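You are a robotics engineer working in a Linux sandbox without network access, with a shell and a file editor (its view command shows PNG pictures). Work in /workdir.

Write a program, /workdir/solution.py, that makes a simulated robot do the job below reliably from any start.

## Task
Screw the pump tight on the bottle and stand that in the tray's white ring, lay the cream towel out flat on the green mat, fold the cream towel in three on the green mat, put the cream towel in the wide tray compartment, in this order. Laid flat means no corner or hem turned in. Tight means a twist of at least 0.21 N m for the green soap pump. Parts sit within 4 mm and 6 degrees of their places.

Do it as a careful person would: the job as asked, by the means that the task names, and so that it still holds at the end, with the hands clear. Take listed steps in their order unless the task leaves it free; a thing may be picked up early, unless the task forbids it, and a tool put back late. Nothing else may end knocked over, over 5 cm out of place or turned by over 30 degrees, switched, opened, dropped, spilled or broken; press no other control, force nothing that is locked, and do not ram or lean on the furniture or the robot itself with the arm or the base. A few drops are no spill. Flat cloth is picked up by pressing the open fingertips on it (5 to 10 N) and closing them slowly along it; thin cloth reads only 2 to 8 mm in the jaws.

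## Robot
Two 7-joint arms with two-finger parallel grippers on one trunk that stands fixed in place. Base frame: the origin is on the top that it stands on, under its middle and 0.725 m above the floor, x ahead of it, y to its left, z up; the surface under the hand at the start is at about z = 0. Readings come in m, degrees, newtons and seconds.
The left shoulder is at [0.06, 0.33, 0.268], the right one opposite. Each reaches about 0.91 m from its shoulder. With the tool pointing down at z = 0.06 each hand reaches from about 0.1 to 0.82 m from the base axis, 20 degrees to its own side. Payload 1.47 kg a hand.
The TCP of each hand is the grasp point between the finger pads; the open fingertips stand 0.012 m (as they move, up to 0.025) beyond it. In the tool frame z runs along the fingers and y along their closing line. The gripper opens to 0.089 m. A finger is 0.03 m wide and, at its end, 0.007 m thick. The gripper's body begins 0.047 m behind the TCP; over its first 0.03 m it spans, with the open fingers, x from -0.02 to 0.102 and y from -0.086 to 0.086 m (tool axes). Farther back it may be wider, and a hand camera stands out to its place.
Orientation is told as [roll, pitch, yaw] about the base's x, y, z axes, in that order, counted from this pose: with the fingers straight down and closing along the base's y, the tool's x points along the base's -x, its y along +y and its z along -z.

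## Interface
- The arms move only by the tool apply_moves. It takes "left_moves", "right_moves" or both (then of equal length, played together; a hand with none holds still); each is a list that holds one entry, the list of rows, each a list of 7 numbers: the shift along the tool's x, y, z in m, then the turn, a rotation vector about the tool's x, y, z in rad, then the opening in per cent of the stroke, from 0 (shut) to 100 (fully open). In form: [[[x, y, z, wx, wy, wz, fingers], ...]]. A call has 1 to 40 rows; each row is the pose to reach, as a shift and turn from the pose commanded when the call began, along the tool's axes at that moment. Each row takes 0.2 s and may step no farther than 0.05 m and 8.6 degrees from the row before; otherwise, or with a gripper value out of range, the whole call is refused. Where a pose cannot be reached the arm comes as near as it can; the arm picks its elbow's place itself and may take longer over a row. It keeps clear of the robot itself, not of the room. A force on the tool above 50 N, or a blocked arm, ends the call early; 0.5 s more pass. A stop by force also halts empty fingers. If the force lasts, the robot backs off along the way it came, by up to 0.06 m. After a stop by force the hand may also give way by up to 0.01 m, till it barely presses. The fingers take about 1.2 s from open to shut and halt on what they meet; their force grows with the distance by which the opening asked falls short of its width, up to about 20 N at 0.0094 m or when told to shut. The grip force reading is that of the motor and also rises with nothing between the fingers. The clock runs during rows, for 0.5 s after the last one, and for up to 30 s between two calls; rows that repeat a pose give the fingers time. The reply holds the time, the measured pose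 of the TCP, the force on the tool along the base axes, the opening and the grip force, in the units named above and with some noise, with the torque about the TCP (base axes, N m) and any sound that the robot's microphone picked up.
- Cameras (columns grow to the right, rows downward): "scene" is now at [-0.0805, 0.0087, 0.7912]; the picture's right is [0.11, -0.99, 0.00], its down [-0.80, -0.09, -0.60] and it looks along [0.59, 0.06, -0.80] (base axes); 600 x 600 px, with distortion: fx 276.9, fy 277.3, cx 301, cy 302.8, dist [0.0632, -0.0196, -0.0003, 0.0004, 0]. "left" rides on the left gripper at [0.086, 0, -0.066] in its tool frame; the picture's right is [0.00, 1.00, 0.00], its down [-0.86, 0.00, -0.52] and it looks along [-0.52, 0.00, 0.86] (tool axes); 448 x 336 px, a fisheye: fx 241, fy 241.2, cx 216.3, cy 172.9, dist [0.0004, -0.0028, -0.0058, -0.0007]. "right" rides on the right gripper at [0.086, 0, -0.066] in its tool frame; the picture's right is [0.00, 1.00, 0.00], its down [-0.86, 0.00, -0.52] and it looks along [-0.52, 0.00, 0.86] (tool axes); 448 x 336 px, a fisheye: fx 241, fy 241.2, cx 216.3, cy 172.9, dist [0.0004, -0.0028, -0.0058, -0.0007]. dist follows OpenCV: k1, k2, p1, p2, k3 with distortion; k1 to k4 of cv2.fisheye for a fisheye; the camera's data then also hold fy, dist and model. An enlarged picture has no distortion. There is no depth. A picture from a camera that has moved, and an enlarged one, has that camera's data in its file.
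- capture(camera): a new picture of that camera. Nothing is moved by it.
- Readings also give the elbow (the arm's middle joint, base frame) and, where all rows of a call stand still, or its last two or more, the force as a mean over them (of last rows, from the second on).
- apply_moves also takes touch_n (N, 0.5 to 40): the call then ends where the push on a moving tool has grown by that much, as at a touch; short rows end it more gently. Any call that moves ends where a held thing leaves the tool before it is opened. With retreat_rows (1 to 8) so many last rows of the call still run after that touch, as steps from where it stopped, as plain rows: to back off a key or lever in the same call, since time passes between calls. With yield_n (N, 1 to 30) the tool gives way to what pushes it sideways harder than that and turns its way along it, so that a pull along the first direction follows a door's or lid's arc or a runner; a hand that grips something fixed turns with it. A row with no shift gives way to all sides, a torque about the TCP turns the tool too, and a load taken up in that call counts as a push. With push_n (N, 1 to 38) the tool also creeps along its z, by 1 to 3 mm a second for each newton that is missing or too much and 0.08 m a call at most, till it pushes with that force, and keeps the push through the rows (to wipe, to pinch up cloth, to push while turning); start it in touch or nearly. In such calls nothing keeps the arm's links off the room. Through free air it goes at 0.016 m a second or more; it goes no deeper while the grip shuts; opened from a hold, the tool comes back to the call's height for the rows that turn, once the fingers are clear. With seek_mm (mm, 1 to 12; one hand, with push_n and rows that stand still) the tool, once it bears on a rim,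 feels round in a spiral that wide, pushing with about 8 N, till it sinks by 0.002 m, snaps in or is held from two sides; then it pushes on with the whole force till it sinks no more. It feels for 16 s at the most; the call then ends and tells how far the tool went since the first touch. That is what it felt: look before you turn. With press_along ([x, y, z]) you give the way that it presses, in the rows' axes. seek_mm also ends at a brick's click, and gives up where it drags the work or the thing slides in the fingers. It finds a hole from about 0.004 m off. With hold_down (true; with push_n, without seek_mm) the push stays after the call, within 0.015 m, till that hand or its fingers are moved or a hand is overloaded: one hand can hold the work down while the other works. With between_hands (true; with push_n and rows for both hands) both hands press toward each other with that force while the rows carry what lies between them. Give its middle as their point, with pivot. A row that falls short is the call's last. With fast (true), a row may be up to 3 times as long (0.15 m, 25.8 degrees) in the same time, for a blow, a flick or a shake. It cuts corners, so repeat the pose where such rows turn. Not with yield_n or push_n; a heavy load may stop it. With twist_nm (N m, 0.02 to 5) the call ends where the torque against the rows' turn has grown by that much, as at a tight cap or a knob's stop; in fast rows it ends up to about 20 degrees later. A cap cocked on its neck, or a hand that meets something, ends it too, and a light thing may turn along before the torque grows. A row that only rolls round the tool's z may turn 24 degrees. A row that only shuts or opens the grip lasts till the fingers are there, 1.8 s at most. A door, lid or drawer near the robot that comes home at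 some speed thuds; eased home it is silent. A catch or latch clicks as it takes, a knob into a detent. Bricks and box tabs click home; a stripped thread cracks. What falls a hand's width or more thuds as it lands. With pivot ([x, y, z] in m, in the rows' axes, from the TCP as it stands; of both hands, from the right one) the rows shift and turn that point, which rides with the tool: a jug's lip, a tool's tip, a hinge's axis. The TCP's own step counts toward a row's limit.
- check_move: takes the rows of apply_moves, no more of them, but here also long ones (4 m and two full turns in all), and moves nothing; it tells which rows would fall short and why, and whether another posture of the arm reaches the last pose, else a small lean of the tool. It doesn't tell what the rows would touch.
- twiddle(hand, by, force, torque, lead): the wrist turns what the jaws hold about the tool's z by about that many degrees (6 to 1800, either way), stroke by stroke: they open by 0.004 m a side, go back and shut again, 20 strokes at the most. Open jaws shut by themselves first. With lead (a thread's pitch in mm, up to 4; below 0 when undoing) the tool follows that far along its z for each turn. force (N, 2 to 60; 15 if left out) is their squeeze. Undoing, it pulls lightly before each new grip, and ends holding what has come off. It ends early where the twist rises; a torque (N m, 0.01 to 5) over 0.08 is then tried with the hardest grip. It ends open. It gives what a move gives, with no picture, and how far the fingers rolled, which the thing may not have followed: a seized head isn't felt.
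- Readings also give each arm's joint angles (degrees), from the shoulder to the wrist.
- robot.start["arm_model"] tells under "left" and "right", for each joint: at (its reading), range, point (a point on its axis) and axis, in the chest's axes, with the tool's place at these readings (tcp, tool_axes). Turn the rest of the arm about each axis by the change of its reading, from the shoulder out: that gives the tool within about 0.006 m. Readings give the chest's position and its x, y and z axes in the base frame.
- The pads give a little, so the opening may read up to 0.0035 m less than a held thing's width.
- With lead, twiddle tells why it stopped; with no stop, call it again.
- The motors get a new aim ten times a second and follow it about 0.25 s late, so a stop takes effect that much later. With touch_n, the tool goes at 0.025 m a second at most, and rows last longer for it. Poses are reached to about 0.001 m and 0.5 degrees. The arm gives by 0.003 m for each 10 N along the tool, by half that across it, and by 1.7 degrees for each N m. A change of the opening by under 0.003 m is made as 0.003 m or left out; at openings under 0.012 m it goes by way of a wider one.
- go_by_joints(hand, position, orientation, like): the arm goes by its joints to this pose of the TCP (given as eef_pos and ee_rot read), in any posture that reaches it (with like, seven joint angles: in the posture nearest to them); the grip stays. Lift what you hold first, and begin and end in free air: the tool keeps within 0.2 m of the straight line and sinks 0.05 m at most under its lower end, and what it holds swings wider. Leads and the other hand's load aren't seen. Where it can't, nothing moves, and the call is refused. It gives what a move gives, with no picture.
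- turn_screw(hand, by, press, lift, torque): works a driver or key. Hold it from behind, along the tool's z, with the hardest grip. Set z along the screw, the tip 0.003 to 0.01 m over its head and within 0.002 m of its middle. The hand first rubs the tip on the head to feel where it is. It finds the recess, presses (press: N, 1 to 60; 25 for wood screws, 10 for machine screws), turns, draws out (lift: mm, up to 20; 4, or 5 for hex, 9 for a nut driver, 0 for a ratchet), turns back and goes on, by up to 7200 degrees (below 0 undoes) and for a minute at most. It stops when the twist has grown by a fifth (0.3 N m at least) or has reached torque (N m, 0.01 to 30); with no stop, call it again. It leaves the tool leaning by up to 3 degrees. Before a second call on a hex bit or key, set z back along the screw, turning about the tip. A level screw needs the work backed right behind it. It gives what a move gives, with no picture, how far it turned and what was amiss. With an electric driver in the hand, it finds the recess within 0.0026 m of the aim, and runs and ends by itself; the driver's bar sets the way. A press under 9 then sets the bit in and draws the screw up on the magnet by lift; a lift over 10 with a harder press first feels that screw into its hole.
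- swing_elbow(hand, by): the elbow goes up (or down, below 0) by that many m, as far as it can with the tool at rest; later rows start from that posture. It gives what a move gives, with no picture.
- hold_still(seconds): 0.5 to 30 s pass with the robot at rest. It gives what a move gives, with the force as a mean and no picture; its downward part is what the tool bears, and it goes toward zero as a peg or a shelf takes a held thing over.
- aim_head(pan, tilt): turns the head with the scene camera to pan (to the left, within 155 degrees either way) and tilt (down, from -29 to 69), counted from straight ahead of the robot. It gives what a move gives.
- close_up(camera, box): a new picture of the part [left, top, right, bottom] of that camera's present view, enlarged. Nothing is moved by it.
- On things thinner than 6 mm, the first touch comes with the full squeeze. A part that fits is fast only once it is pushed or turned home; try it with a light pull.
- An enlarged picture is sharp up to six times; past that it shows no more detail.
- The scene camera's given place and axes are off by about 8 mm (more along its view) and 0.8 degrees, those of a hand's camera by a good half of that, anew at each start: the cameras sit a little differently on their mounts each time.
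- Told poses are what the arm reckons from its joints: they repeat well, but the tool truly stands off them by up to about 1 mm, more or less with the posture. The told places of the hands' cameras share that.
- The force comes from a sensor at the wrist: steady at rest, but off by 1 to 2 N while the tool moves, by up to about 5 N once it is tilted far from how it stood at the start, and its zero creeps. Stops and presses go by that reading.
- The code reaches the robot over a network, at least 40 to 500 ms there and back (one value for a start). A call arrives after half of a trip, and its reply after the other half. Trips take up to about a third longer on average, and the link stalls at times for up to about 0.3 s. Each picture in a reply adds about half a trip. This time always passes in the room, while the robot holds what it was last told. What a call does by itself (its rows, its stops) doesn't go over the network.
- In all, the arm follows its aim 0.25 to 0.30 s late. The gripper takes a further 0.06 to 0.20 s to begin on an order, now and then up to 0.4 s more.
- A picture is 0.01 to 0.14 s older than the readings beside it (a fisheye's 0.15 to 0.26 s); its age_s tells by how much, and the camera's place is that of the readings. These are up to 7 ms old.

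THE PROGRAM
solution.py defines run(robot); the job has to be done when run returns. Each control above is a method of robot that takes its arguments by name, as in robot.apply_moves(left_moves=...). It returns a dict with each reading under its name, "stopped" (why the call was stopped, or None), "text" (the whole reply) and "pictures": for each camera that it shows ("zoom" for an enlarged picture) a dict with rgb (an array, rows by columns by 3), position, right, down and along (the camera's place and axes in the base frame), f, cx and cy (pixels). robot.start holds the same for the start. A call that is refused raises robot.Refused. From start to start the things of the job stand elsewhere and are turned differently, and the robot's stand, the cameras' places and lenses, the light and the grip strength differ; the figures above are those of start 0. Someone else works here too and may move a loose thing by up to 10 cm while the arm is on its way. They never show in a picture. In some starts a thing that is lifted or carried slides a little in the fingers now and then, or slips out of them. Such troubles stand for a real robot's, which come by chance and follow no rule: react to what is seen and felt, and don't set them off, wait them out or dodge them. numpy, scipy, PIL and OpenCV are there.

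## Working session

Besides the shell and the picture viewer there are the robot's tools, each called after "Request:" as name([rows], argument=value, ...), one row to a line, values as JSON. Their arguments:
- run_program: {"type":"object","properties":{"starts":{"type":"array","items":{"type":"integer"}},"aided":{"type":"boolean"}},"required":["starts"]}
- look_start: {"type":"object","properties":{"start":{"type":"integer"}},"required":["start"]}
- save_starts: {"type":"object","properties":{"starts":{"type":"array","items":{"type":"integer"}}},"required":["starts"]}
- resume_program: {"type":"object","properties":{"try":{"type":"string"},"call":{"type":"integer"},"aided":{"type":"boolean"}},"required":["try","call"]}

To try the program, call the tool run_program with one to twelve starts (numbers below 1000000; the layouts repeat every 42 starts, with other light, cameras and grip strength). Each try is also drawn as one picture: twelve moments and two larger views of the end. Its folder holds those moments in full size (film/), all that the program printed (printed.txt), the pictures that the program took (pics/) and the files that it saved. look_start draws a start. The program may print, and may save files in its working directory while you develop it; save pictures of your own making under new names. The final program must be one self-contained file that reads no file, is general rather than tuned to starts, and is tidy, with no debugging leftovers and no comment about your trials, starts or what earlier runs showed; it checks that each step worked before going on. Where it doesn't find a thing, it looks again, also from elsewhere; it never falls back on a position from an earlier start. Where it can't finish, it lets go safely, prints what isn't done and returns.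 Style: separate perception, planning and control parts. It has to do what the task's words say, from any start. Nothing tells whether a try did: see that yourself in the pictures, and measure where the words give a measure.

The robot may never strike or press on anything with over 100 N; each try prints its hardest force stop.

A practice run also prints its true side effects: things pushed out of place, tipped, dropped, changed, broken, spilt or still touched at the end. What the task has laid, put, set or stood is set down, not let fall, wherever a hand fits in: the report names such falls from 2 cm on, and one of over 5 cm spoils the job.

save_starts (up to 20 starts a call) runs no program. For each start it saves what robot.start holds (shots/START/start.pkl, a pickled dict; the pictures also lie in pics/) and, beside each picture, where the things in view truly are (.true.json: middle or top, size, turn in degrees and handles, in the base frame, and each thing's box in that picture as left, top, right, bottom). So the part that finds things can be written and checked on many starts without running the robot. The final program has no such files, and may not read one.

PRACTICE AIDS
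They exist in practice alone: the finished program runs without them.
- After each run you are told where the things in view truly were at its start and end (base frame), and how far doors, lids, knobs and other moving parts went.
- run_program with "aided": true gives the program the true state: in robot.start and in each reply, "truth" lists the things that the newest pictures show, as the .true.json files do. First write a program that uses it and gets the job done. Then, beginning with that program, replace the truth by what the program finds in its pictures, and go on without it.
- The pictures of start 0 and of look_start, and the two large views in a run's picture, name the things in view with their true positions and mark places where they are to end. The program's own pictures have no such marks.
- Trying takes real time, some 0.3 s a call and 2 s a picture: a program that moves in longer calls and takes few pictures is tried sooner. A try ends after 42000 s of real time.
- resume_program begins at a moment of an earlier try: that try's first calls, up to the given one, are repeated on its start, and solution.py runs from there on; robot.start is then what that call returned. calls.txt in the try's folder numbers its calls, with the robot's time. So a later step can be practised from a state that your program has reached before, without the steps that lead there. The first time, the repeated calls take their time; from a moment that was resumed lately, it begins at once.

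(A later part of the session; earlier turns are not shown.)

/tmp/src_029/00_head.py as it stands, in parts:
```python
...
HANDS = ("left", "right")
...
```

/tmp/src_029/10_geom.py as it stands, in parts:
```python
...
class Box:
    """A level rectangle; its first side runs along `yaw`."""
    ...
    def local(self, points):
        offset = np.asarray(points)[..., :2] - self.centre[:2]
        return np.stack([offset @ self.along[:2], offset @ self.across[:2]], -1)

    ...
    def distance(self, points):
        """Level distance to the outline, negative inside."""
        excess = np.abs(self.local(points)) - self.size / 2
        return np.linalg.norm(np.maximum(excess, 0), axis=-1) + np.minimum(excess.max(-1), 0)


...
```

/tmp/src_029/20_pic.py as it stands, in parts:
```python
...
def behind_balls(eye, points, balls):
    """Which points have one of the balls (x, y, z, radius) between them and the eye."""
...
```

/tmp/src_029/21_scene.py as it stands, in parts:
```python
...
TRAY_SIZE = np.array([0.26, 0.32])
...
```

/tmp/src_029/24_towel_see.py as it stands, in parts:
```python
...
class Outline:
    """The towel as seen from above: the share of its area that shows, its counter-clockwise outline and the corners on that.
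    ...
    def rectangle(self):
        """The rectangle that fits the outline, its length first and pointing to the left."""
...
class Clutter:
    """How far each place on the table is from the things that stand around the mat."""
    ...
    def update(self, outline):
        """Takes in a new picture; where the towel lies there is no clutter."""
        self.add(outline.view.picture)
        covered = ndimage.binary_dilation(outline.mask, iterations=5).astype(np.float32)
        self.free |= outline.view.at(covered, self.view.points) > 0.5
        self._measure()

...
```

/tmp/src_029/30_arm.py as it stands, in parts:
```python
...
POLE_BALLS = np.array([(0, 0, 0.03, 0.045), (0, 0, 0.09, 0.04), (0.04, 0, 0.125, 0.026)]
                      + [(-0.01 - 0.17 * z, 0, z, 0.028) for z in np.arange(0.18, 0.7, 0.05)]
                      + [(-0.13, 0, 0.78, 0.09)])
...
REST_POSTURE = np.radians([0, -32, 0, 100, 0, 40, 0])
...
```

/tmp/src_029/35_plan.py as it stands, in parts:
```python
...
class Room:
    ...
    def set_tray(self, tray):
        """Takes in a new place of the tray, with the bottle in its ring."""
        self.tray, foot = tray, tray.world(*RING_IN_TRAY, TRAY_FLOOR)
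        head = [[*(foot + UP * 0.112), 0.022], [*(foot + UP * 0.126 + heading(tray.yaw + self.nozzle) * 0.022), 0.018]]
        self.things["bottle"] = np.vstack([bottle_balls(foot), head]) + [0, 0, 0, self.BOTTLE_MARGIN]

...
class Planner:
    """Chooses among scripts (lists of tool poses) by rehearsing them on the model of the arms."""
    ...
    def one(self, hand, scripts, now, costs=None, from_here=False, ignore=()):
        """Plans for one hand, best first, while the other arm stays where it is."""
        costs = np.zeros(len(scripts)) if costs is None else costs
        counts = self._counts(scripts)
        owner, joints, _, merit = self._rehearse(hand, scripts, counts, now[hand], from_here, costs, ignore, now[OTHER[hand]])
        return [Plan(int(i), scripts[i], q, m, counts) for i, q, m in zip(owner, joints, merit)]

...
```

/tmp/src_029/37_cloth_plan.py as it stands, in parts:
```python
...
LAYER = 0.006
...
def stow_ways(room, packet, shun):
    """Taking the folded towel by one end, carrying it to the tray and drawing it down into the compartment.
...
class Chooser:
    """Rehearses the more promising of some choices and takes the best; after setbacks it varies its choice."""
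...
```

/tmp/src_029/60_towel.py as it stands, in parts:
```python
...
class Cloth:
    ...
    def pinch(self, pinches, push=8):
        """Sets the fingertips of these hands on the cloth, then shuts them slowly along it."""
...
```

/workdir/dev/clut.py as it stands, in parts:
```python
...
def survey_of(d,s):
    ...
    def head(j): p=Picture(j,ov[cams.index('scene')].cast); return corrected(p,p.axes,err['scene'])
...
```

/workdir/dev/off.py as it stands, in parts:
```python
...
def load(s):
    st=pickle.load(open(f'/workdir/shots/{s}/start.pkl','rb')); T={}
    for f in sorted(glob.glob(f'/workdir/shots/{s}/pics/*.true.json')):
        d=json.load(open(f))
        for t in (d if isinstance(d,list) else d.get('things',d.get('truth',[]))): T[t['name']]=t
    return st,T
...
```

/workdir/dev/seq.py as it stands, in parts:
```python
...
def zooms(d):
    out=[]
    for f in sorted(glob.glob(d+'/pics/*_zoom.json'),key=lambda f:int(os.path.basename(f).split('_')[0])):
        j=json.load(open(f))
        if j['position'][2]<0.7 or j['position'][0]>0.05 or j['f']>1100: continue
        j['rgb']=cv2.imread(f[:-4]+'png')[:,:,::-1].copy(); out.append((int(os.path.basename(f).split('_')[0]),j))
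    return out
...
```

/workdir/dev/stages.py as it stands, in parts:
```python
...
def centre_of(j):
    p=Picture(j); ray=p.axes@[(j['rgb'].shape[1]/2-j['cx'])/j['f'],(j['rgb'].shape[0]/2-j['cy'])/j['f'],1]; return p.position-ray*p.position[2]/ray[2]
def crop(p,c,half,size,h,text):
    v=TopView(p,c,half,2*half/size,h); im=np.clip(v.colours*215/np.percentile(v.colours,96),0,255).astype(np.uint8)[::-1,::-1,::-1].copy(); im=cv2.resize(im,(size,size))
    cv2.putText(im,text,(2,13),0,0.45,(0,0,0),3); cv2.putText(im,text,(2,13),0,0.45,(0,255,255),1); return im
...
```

View /tmp/q.png

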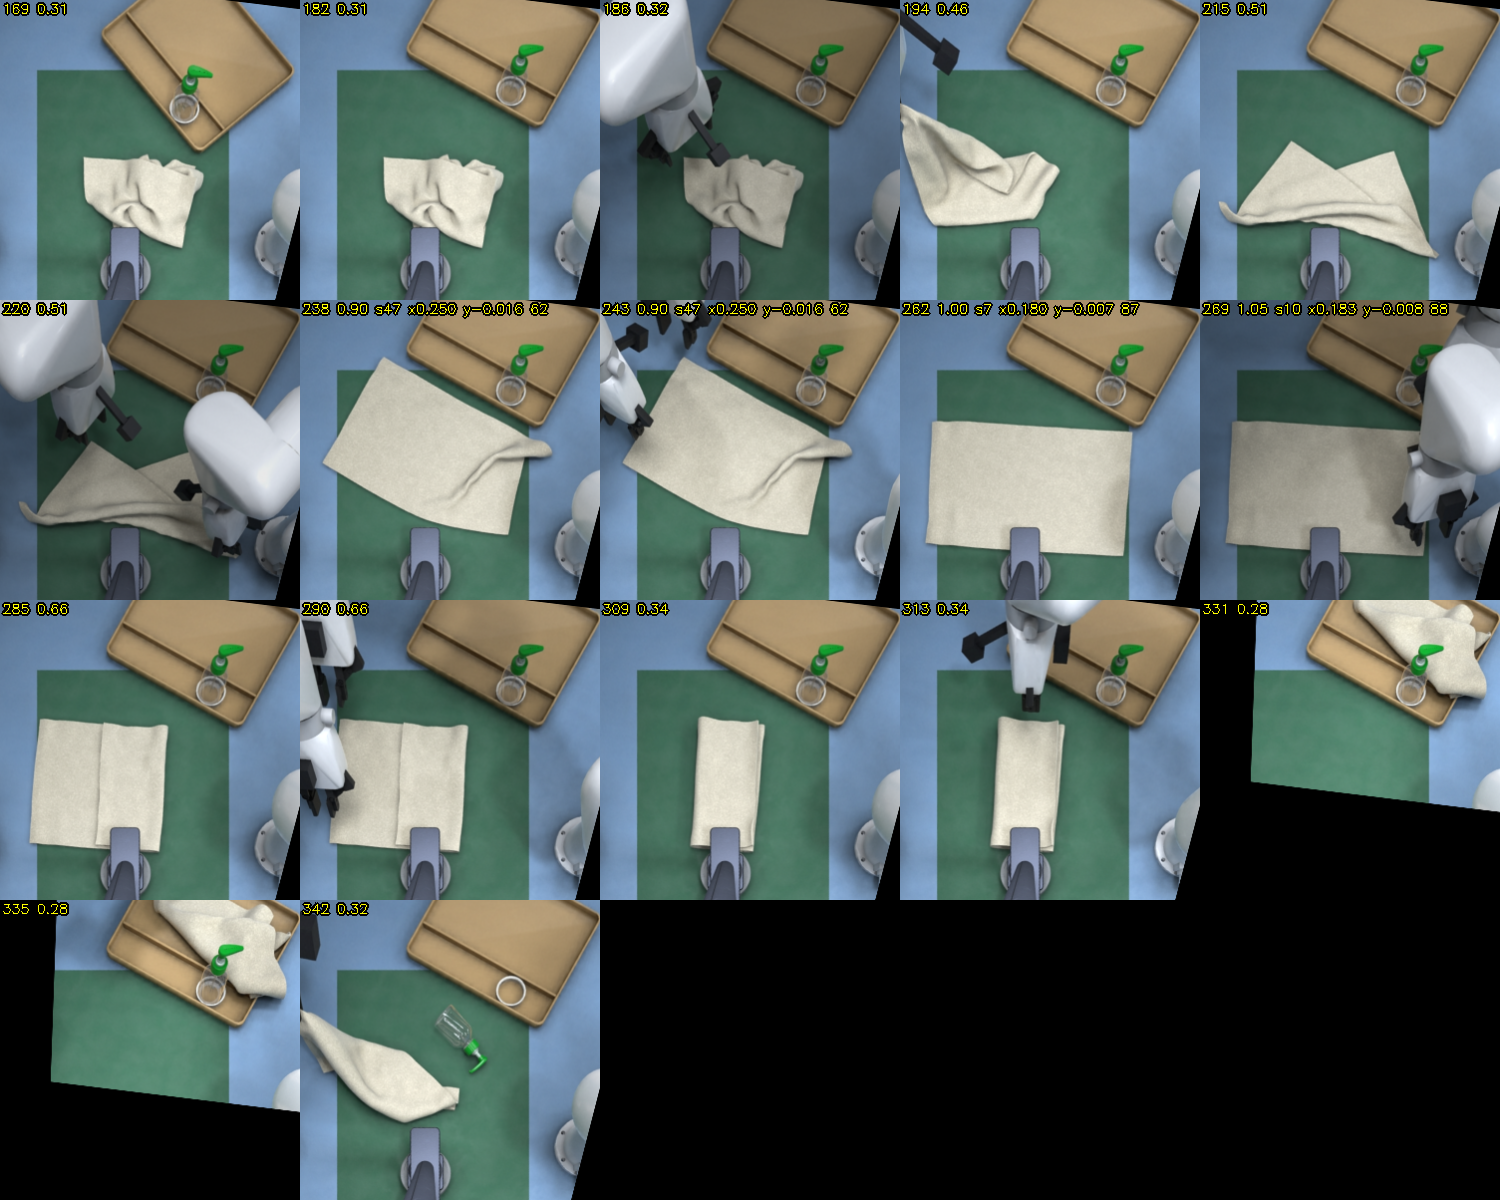

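View /tmp/s2.png

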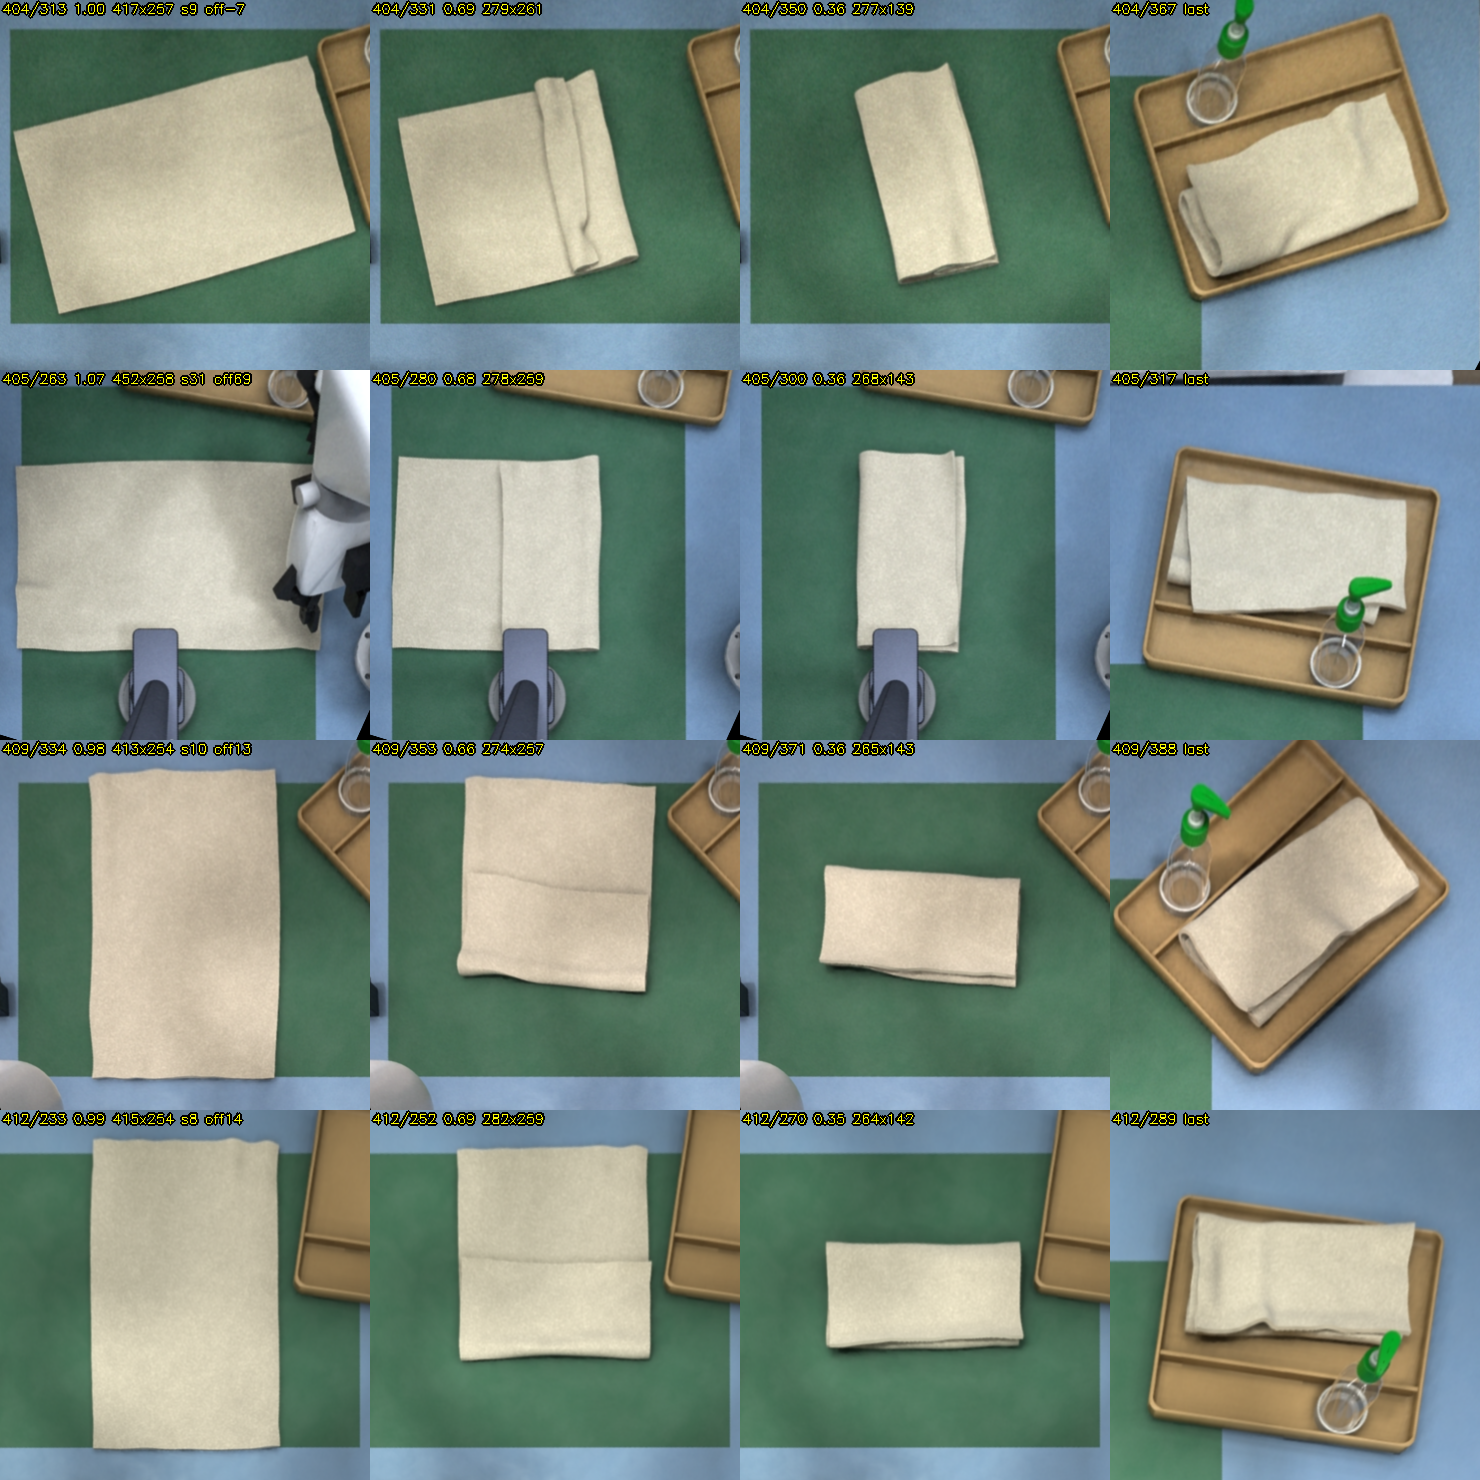

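View /tmp/s1.png

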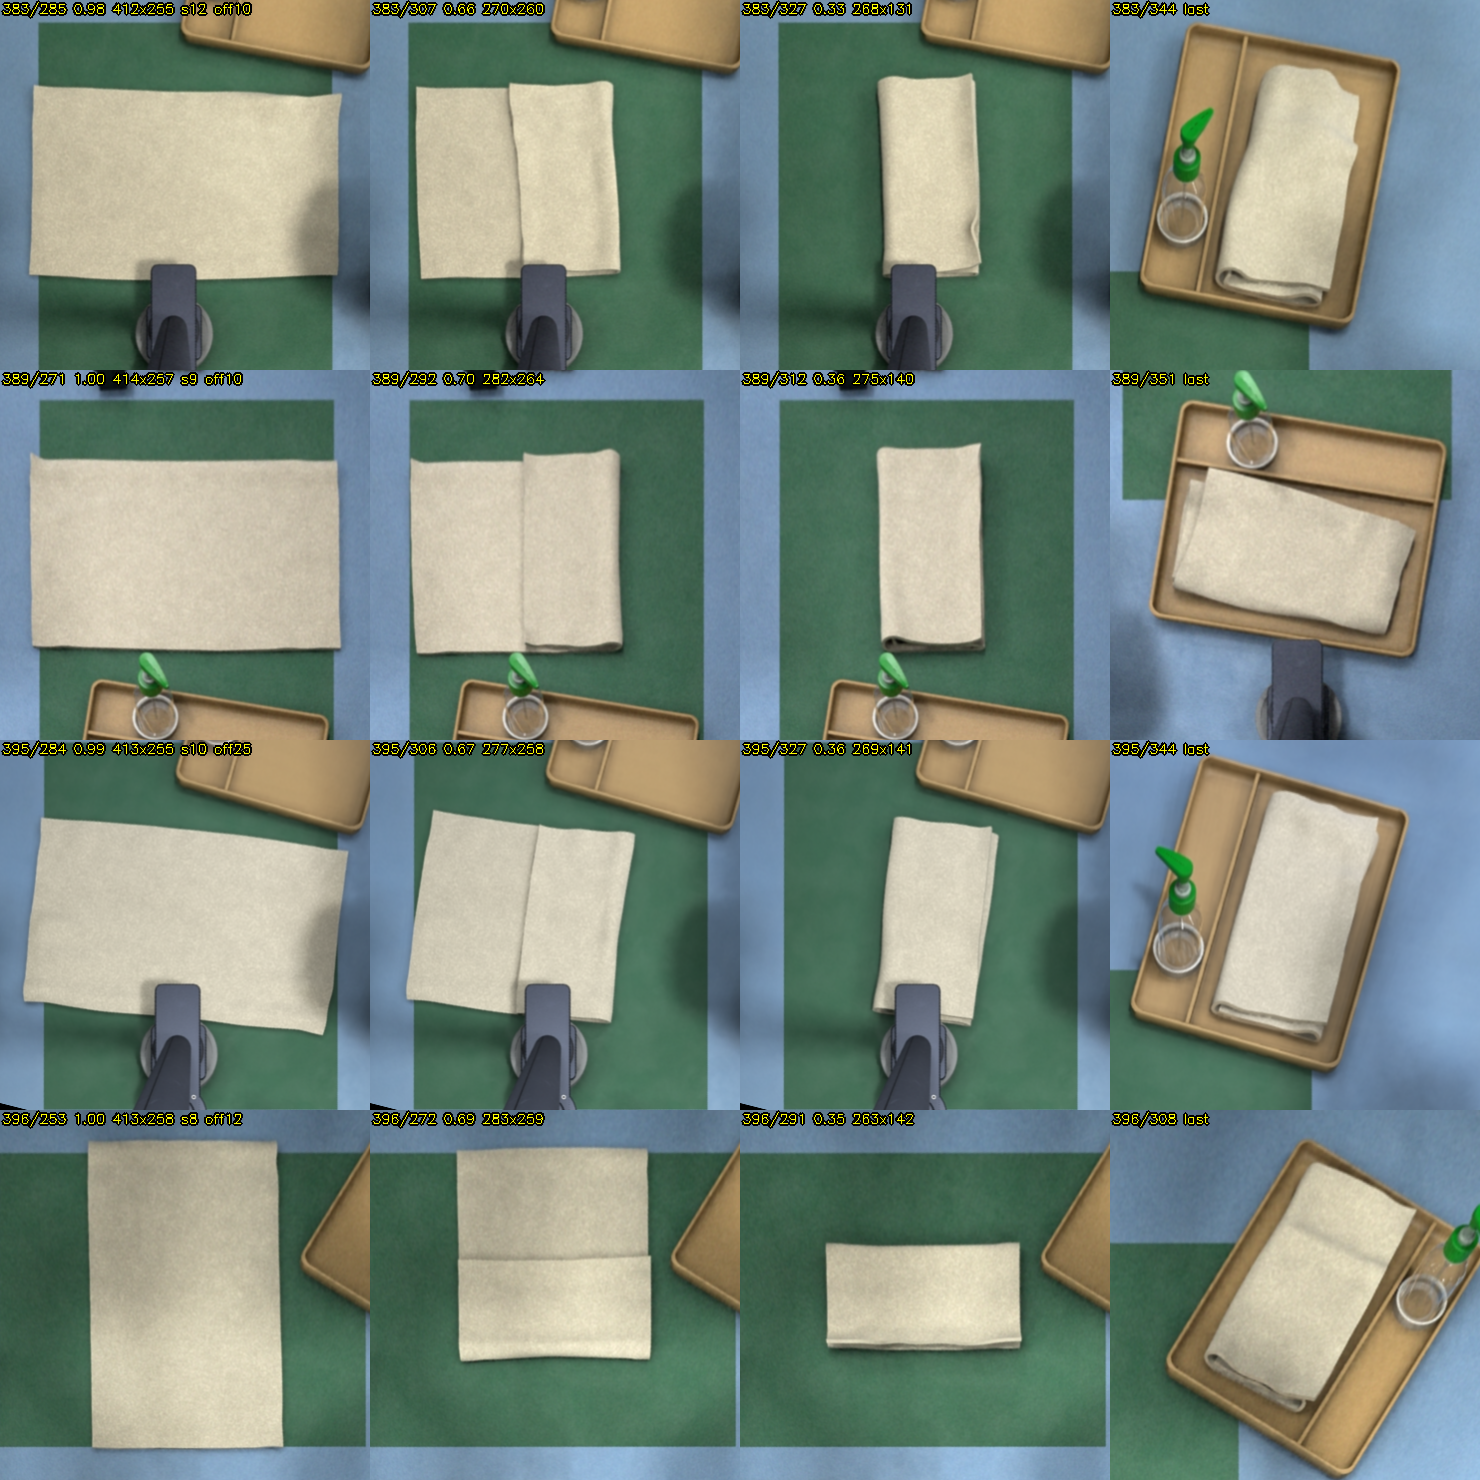

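View /tmp/s3.png

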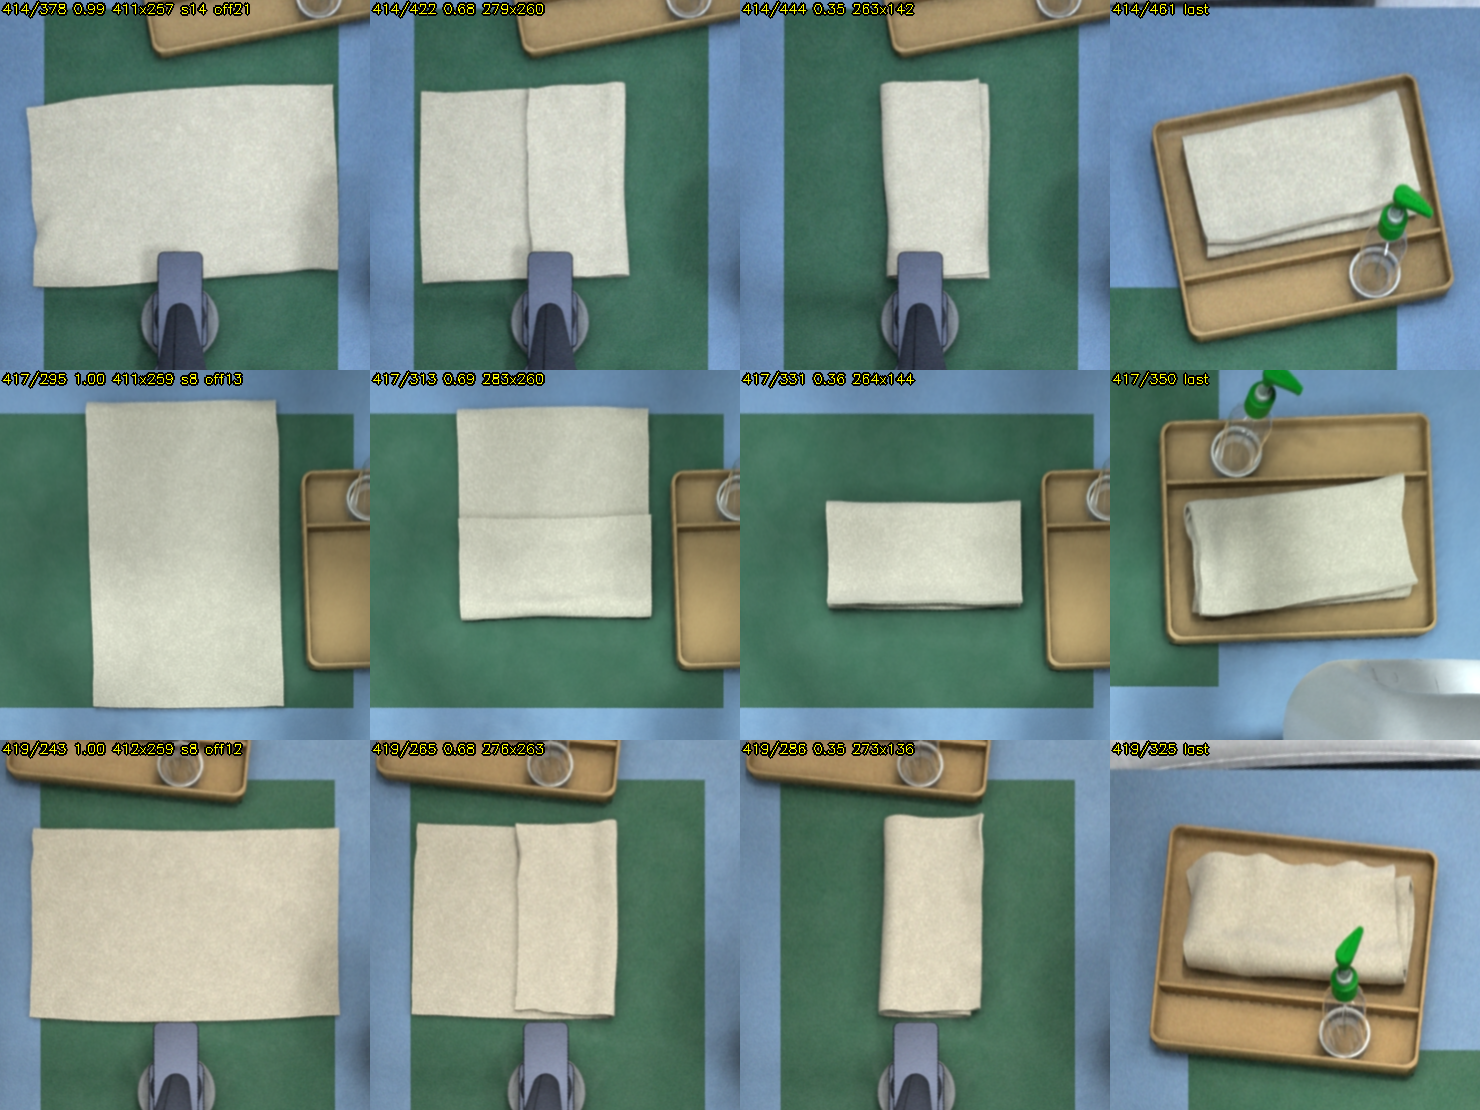

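```bash
cd /workdir; ls runs/030_start397/film runs/030_start404/film; awk '$2>545 && $2<625' runs/030_start397/calls.txt | tr '\n' ';'; cat > /tmp/v.py <<'E'
s_=open('/workdir/dev/stages.py').read(); exec(s_[:s_.index("rows=[]")])
T=[]
for s,ns,c,h in ((397,(309,331),None,0.2),(404,(313,318,319,320,331),(0.41,-0.06,0),0.2)):
    d=f'/workdir/runs/030_start{s}'; room,ov,head,cams=survey_of(d,s); Z=dict(zooms(d)); print(s,list(Z))
    for n in ns:
        if n in Z: T.append(crop(head(Z[n]),np.array(c) if c else centre_of(Z[n]),h,500,0.01,f'{s}/{n}'))
T+=[np.zeros_like(T[0])]*(-len(T)%3)
cv2.imwrite('/tmp/q.png',np.vstack([np.hstack(T[i:i+3]) for i in range(0,len(T),3)]))
E
python3 /tmp/v.py
```

```text
runs/030_start397/film:
00_0s.png
01_34s.png
02_78s.png
03_132s.png
04_188s.png
05_252s.png
06_348s.png
07_488s.png
08_611s.png
09_751s.png
10_882s.png
11_994s.png

runs/030_start404/film:
00_0s.png
01_33s.png
02_62s.png
03_97s.png
04_128s.png
05_186s.png
06_226s.png
07_317s.png
08_399s.png
09_550s.png
10_644s.png
11_698s.png
250 546.9 s apply_moves;251 549.5 s apply_moves;252 553.0 s apply_moves;253 556.4 s apply_moves;254 557.4 s apply_moves;255 563.1 s apply_moves;256 564.5 s apply_moves;257 567.0 s apply_moves;258 568.9 s go_by_joints;259 571.2 s go_by_joints;260 572.8 s go_by_joints;261 573.8 s go_by_joints;262 574.0 s close_up;263 575.1 s go_by_joints;264 576.1 s go_by_joints;265 576.3 s close_up;266 576.9 s capture;267 587.9 s go_by_joints;268 588.2 s check_move;269 588.4 s close_up;270 590.0 s apply_moves;271 592.8 s apply_moves;272 597.0 s apply_moves;273 598.0 s apply_moves;274 604.0 s apply_moves;275 611.0 s apply_moves;276 619.7 s apply_moves;277 621.3 s apply_moves;278 622.9 s apply_moves;279 624.6 s apply_moves;397 [169, 182, 186, 194, 215, 220, 238, 243, 262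, 269, 285, 290, 309, 313, 331, 335, 342]
404 [157, 159, 163, 172, 192, 197, 221, 226, 244, 248, 269, 274, 292, 296, 313, 317, 331, 337, 350, 354, 367]
```

View /tmp/q.png

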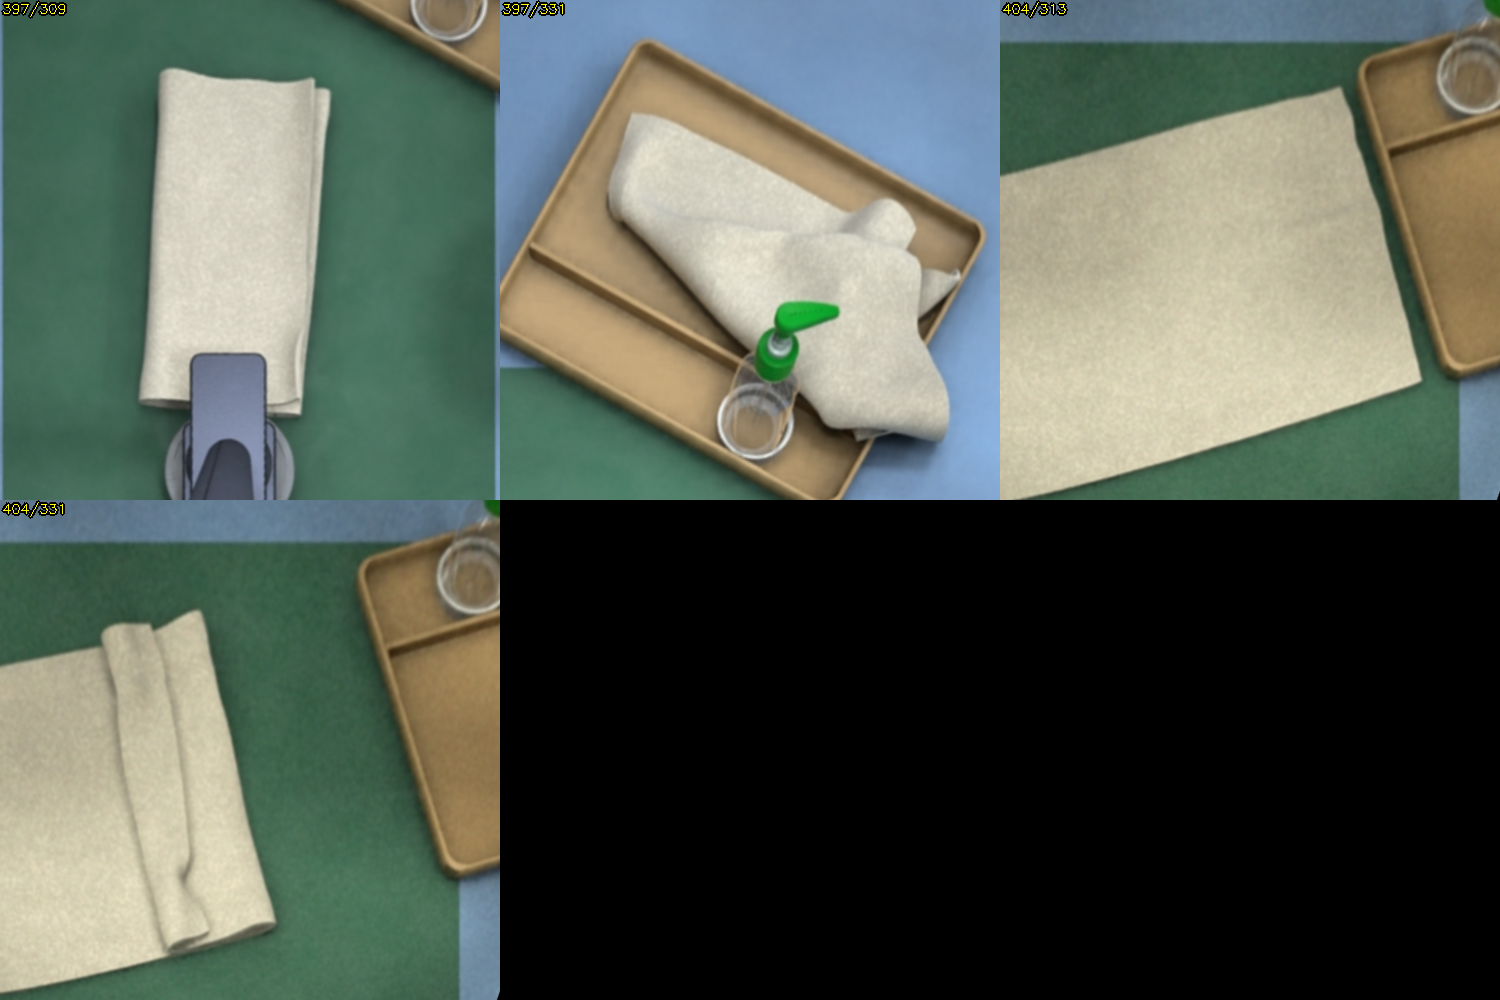

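```bash
cd /workdir; cat > /tmp/v.py <<'E'
s_=open('/workdir/dev/stages.py').read(); exec(s_[:s_.index("rows=[]")])
a=cv2.imread('runs/030_start397/film/08_611s.png'); print(a.shape); h,w=a.shape[:2]
b=cv2.imread('runs/030_start397/pics/313_zoom.png'); print(b.shape); H,W=b.shape[:2]
cv2.imwrite('/tmp/q.png',np.hstack([cv2.resize(np.clip(a[:h//2,w*2//5:w*9//10]*1.8,0,255).astype(np.uint8),(700,700),interpolation=cv2.INTER_CUBIC),cv2.resize(np.clip(b[H//8:H*6//8,W//5:W*4//5]*1.5,0,255).astype(np.uint8),(700,700))]))
s=397; d=f'/workdir/runs/030_start{s}'; room,ov,head,cams=survey_of(d,s); Z=dict(zooms(d))
st,T=load(s%42); room.clutter=Clutter(room.mat,room.tray,ov); room.nozzle=-75+29; room.set_tray(Box([0.492,-0.159],-29,TRAY_SIZE))
p=head(Z[309]); o=Outline(p,room.mat.centre,LAYER*1.9,lambda P:behind_balls(p.position,P,(POLE_BALLS+[0,0,0,0.012])[:-2]),lambda P:room.mat.distance(P)<0.02); room.clutter.update(o)
box=o.rectangle(); print(box.centre,box.yaw,box.size)
ways=stow_ways(room,box,None); ch=Chooser(Planner(st,room)); now=dict.fromkeys(HANDS,REST_POSTURE)
for hand in HANDS:
    for pl in ch.planner.one(hand,[w.poses for w in ways],now,[w.cost for w in ways])[:4]:
        w=ways[pl.index]; print(hand,round(pl.merit,1),'local',box.local(w.pinch.point),'lean',w.pinch.lean,'twist',w.pinch.twist,'cost',round(w.cost,2),[q[0].round(2).tolist() for q in w.poses[3:6]],w.poses[-2][0].round(2),'z',w.poses[4][1][:,2].round(2))
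E
python3 /tmp/v.py
```

```text
(400, 640, 3)
(600, 600, 3)
[ 0.1856 -0.0027  0.    ] 175.57173691027185 [0.2648 0.1328]
left 2.0 local [-0.1204 -0.    ] lean -25 twist 270 cost 1.99 [[0.19, -0.0, 0.43], [0.45, -0.29, 0.43], [0.44, -0.3, 0.29]] [ 0.57 -0.07  0.04] z [ 0.18 -0.54 -0.82]
left 2.0 local [-0.1204 -0.    ] lean -25 twist 270 cost 1.99 [[0.19, -0.0, 0.43], [0.45, -0.29, 0.43], [0.44, -0.3, 0.29]] [ 0.57 -0.07  0.04] z [ 0.18 -0.54 -0.82]
left 2.0 local [-0.1204 -0.    ] lean -25 twist 270 cost 1.99 [[0.19, -0.0, 0.43], [0.45, -0.29, 0.43], [0.44, -0.3, 0.29]] [ 0.57 -0.07  0.04] z [ 0.18 -0.54 -0.82]
left 1.8 local [-0.1204 -0.    ] lean 0 twist 90 cost 1.46 [[0.19, -0.0, 0.34], [0.6, -0.04, 0.34], [0.6, -0.03, 0.29]] [ 0.48 -0.26  0.04] z [-0.2  -0.37 -0.91]
right 3.6 local [-0.1204 -0.    ] lean 0 twist 90 cost 0.64 [[0.19, -0.0, 0.43], [0.45, -0.3, 0.43], [0.45, -0.31, 0.29]] [ 0.57 -0.09  0.04] z [ 0.  0. -1.]
right 3.6 local [-0.1204 -0.    ] lean 0 twist 90 cost 0.64 [[0.19, -0.0, 0.43], [0.45, -0.3, 0.43], [0.45, -0.31, 0.29]] [ 0.57 -0.09  0.04] z [ 0.  0. -1.]
right 3.6 local [-0.1204 -0.    ] lean 0 twist 90 cost 0.64 [[0.19, -0.0, 0.43], [0.45, -0.3, 0.43], [0.45, -0.31, 0.29]] [ 0.57 -0.09  0.04] z [ 0.  0. -1.]
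right 3.6 local [-0.1204 -0.    ] lean 0 twist 90 cost 0.64 [[0.19, -0.0, 0.43], [0.45, -0.3, 0.43], [0.45, -0.31, 0.29]] [ 0.57 -0.09  0.04] z [ 0.  0. -1.]
```

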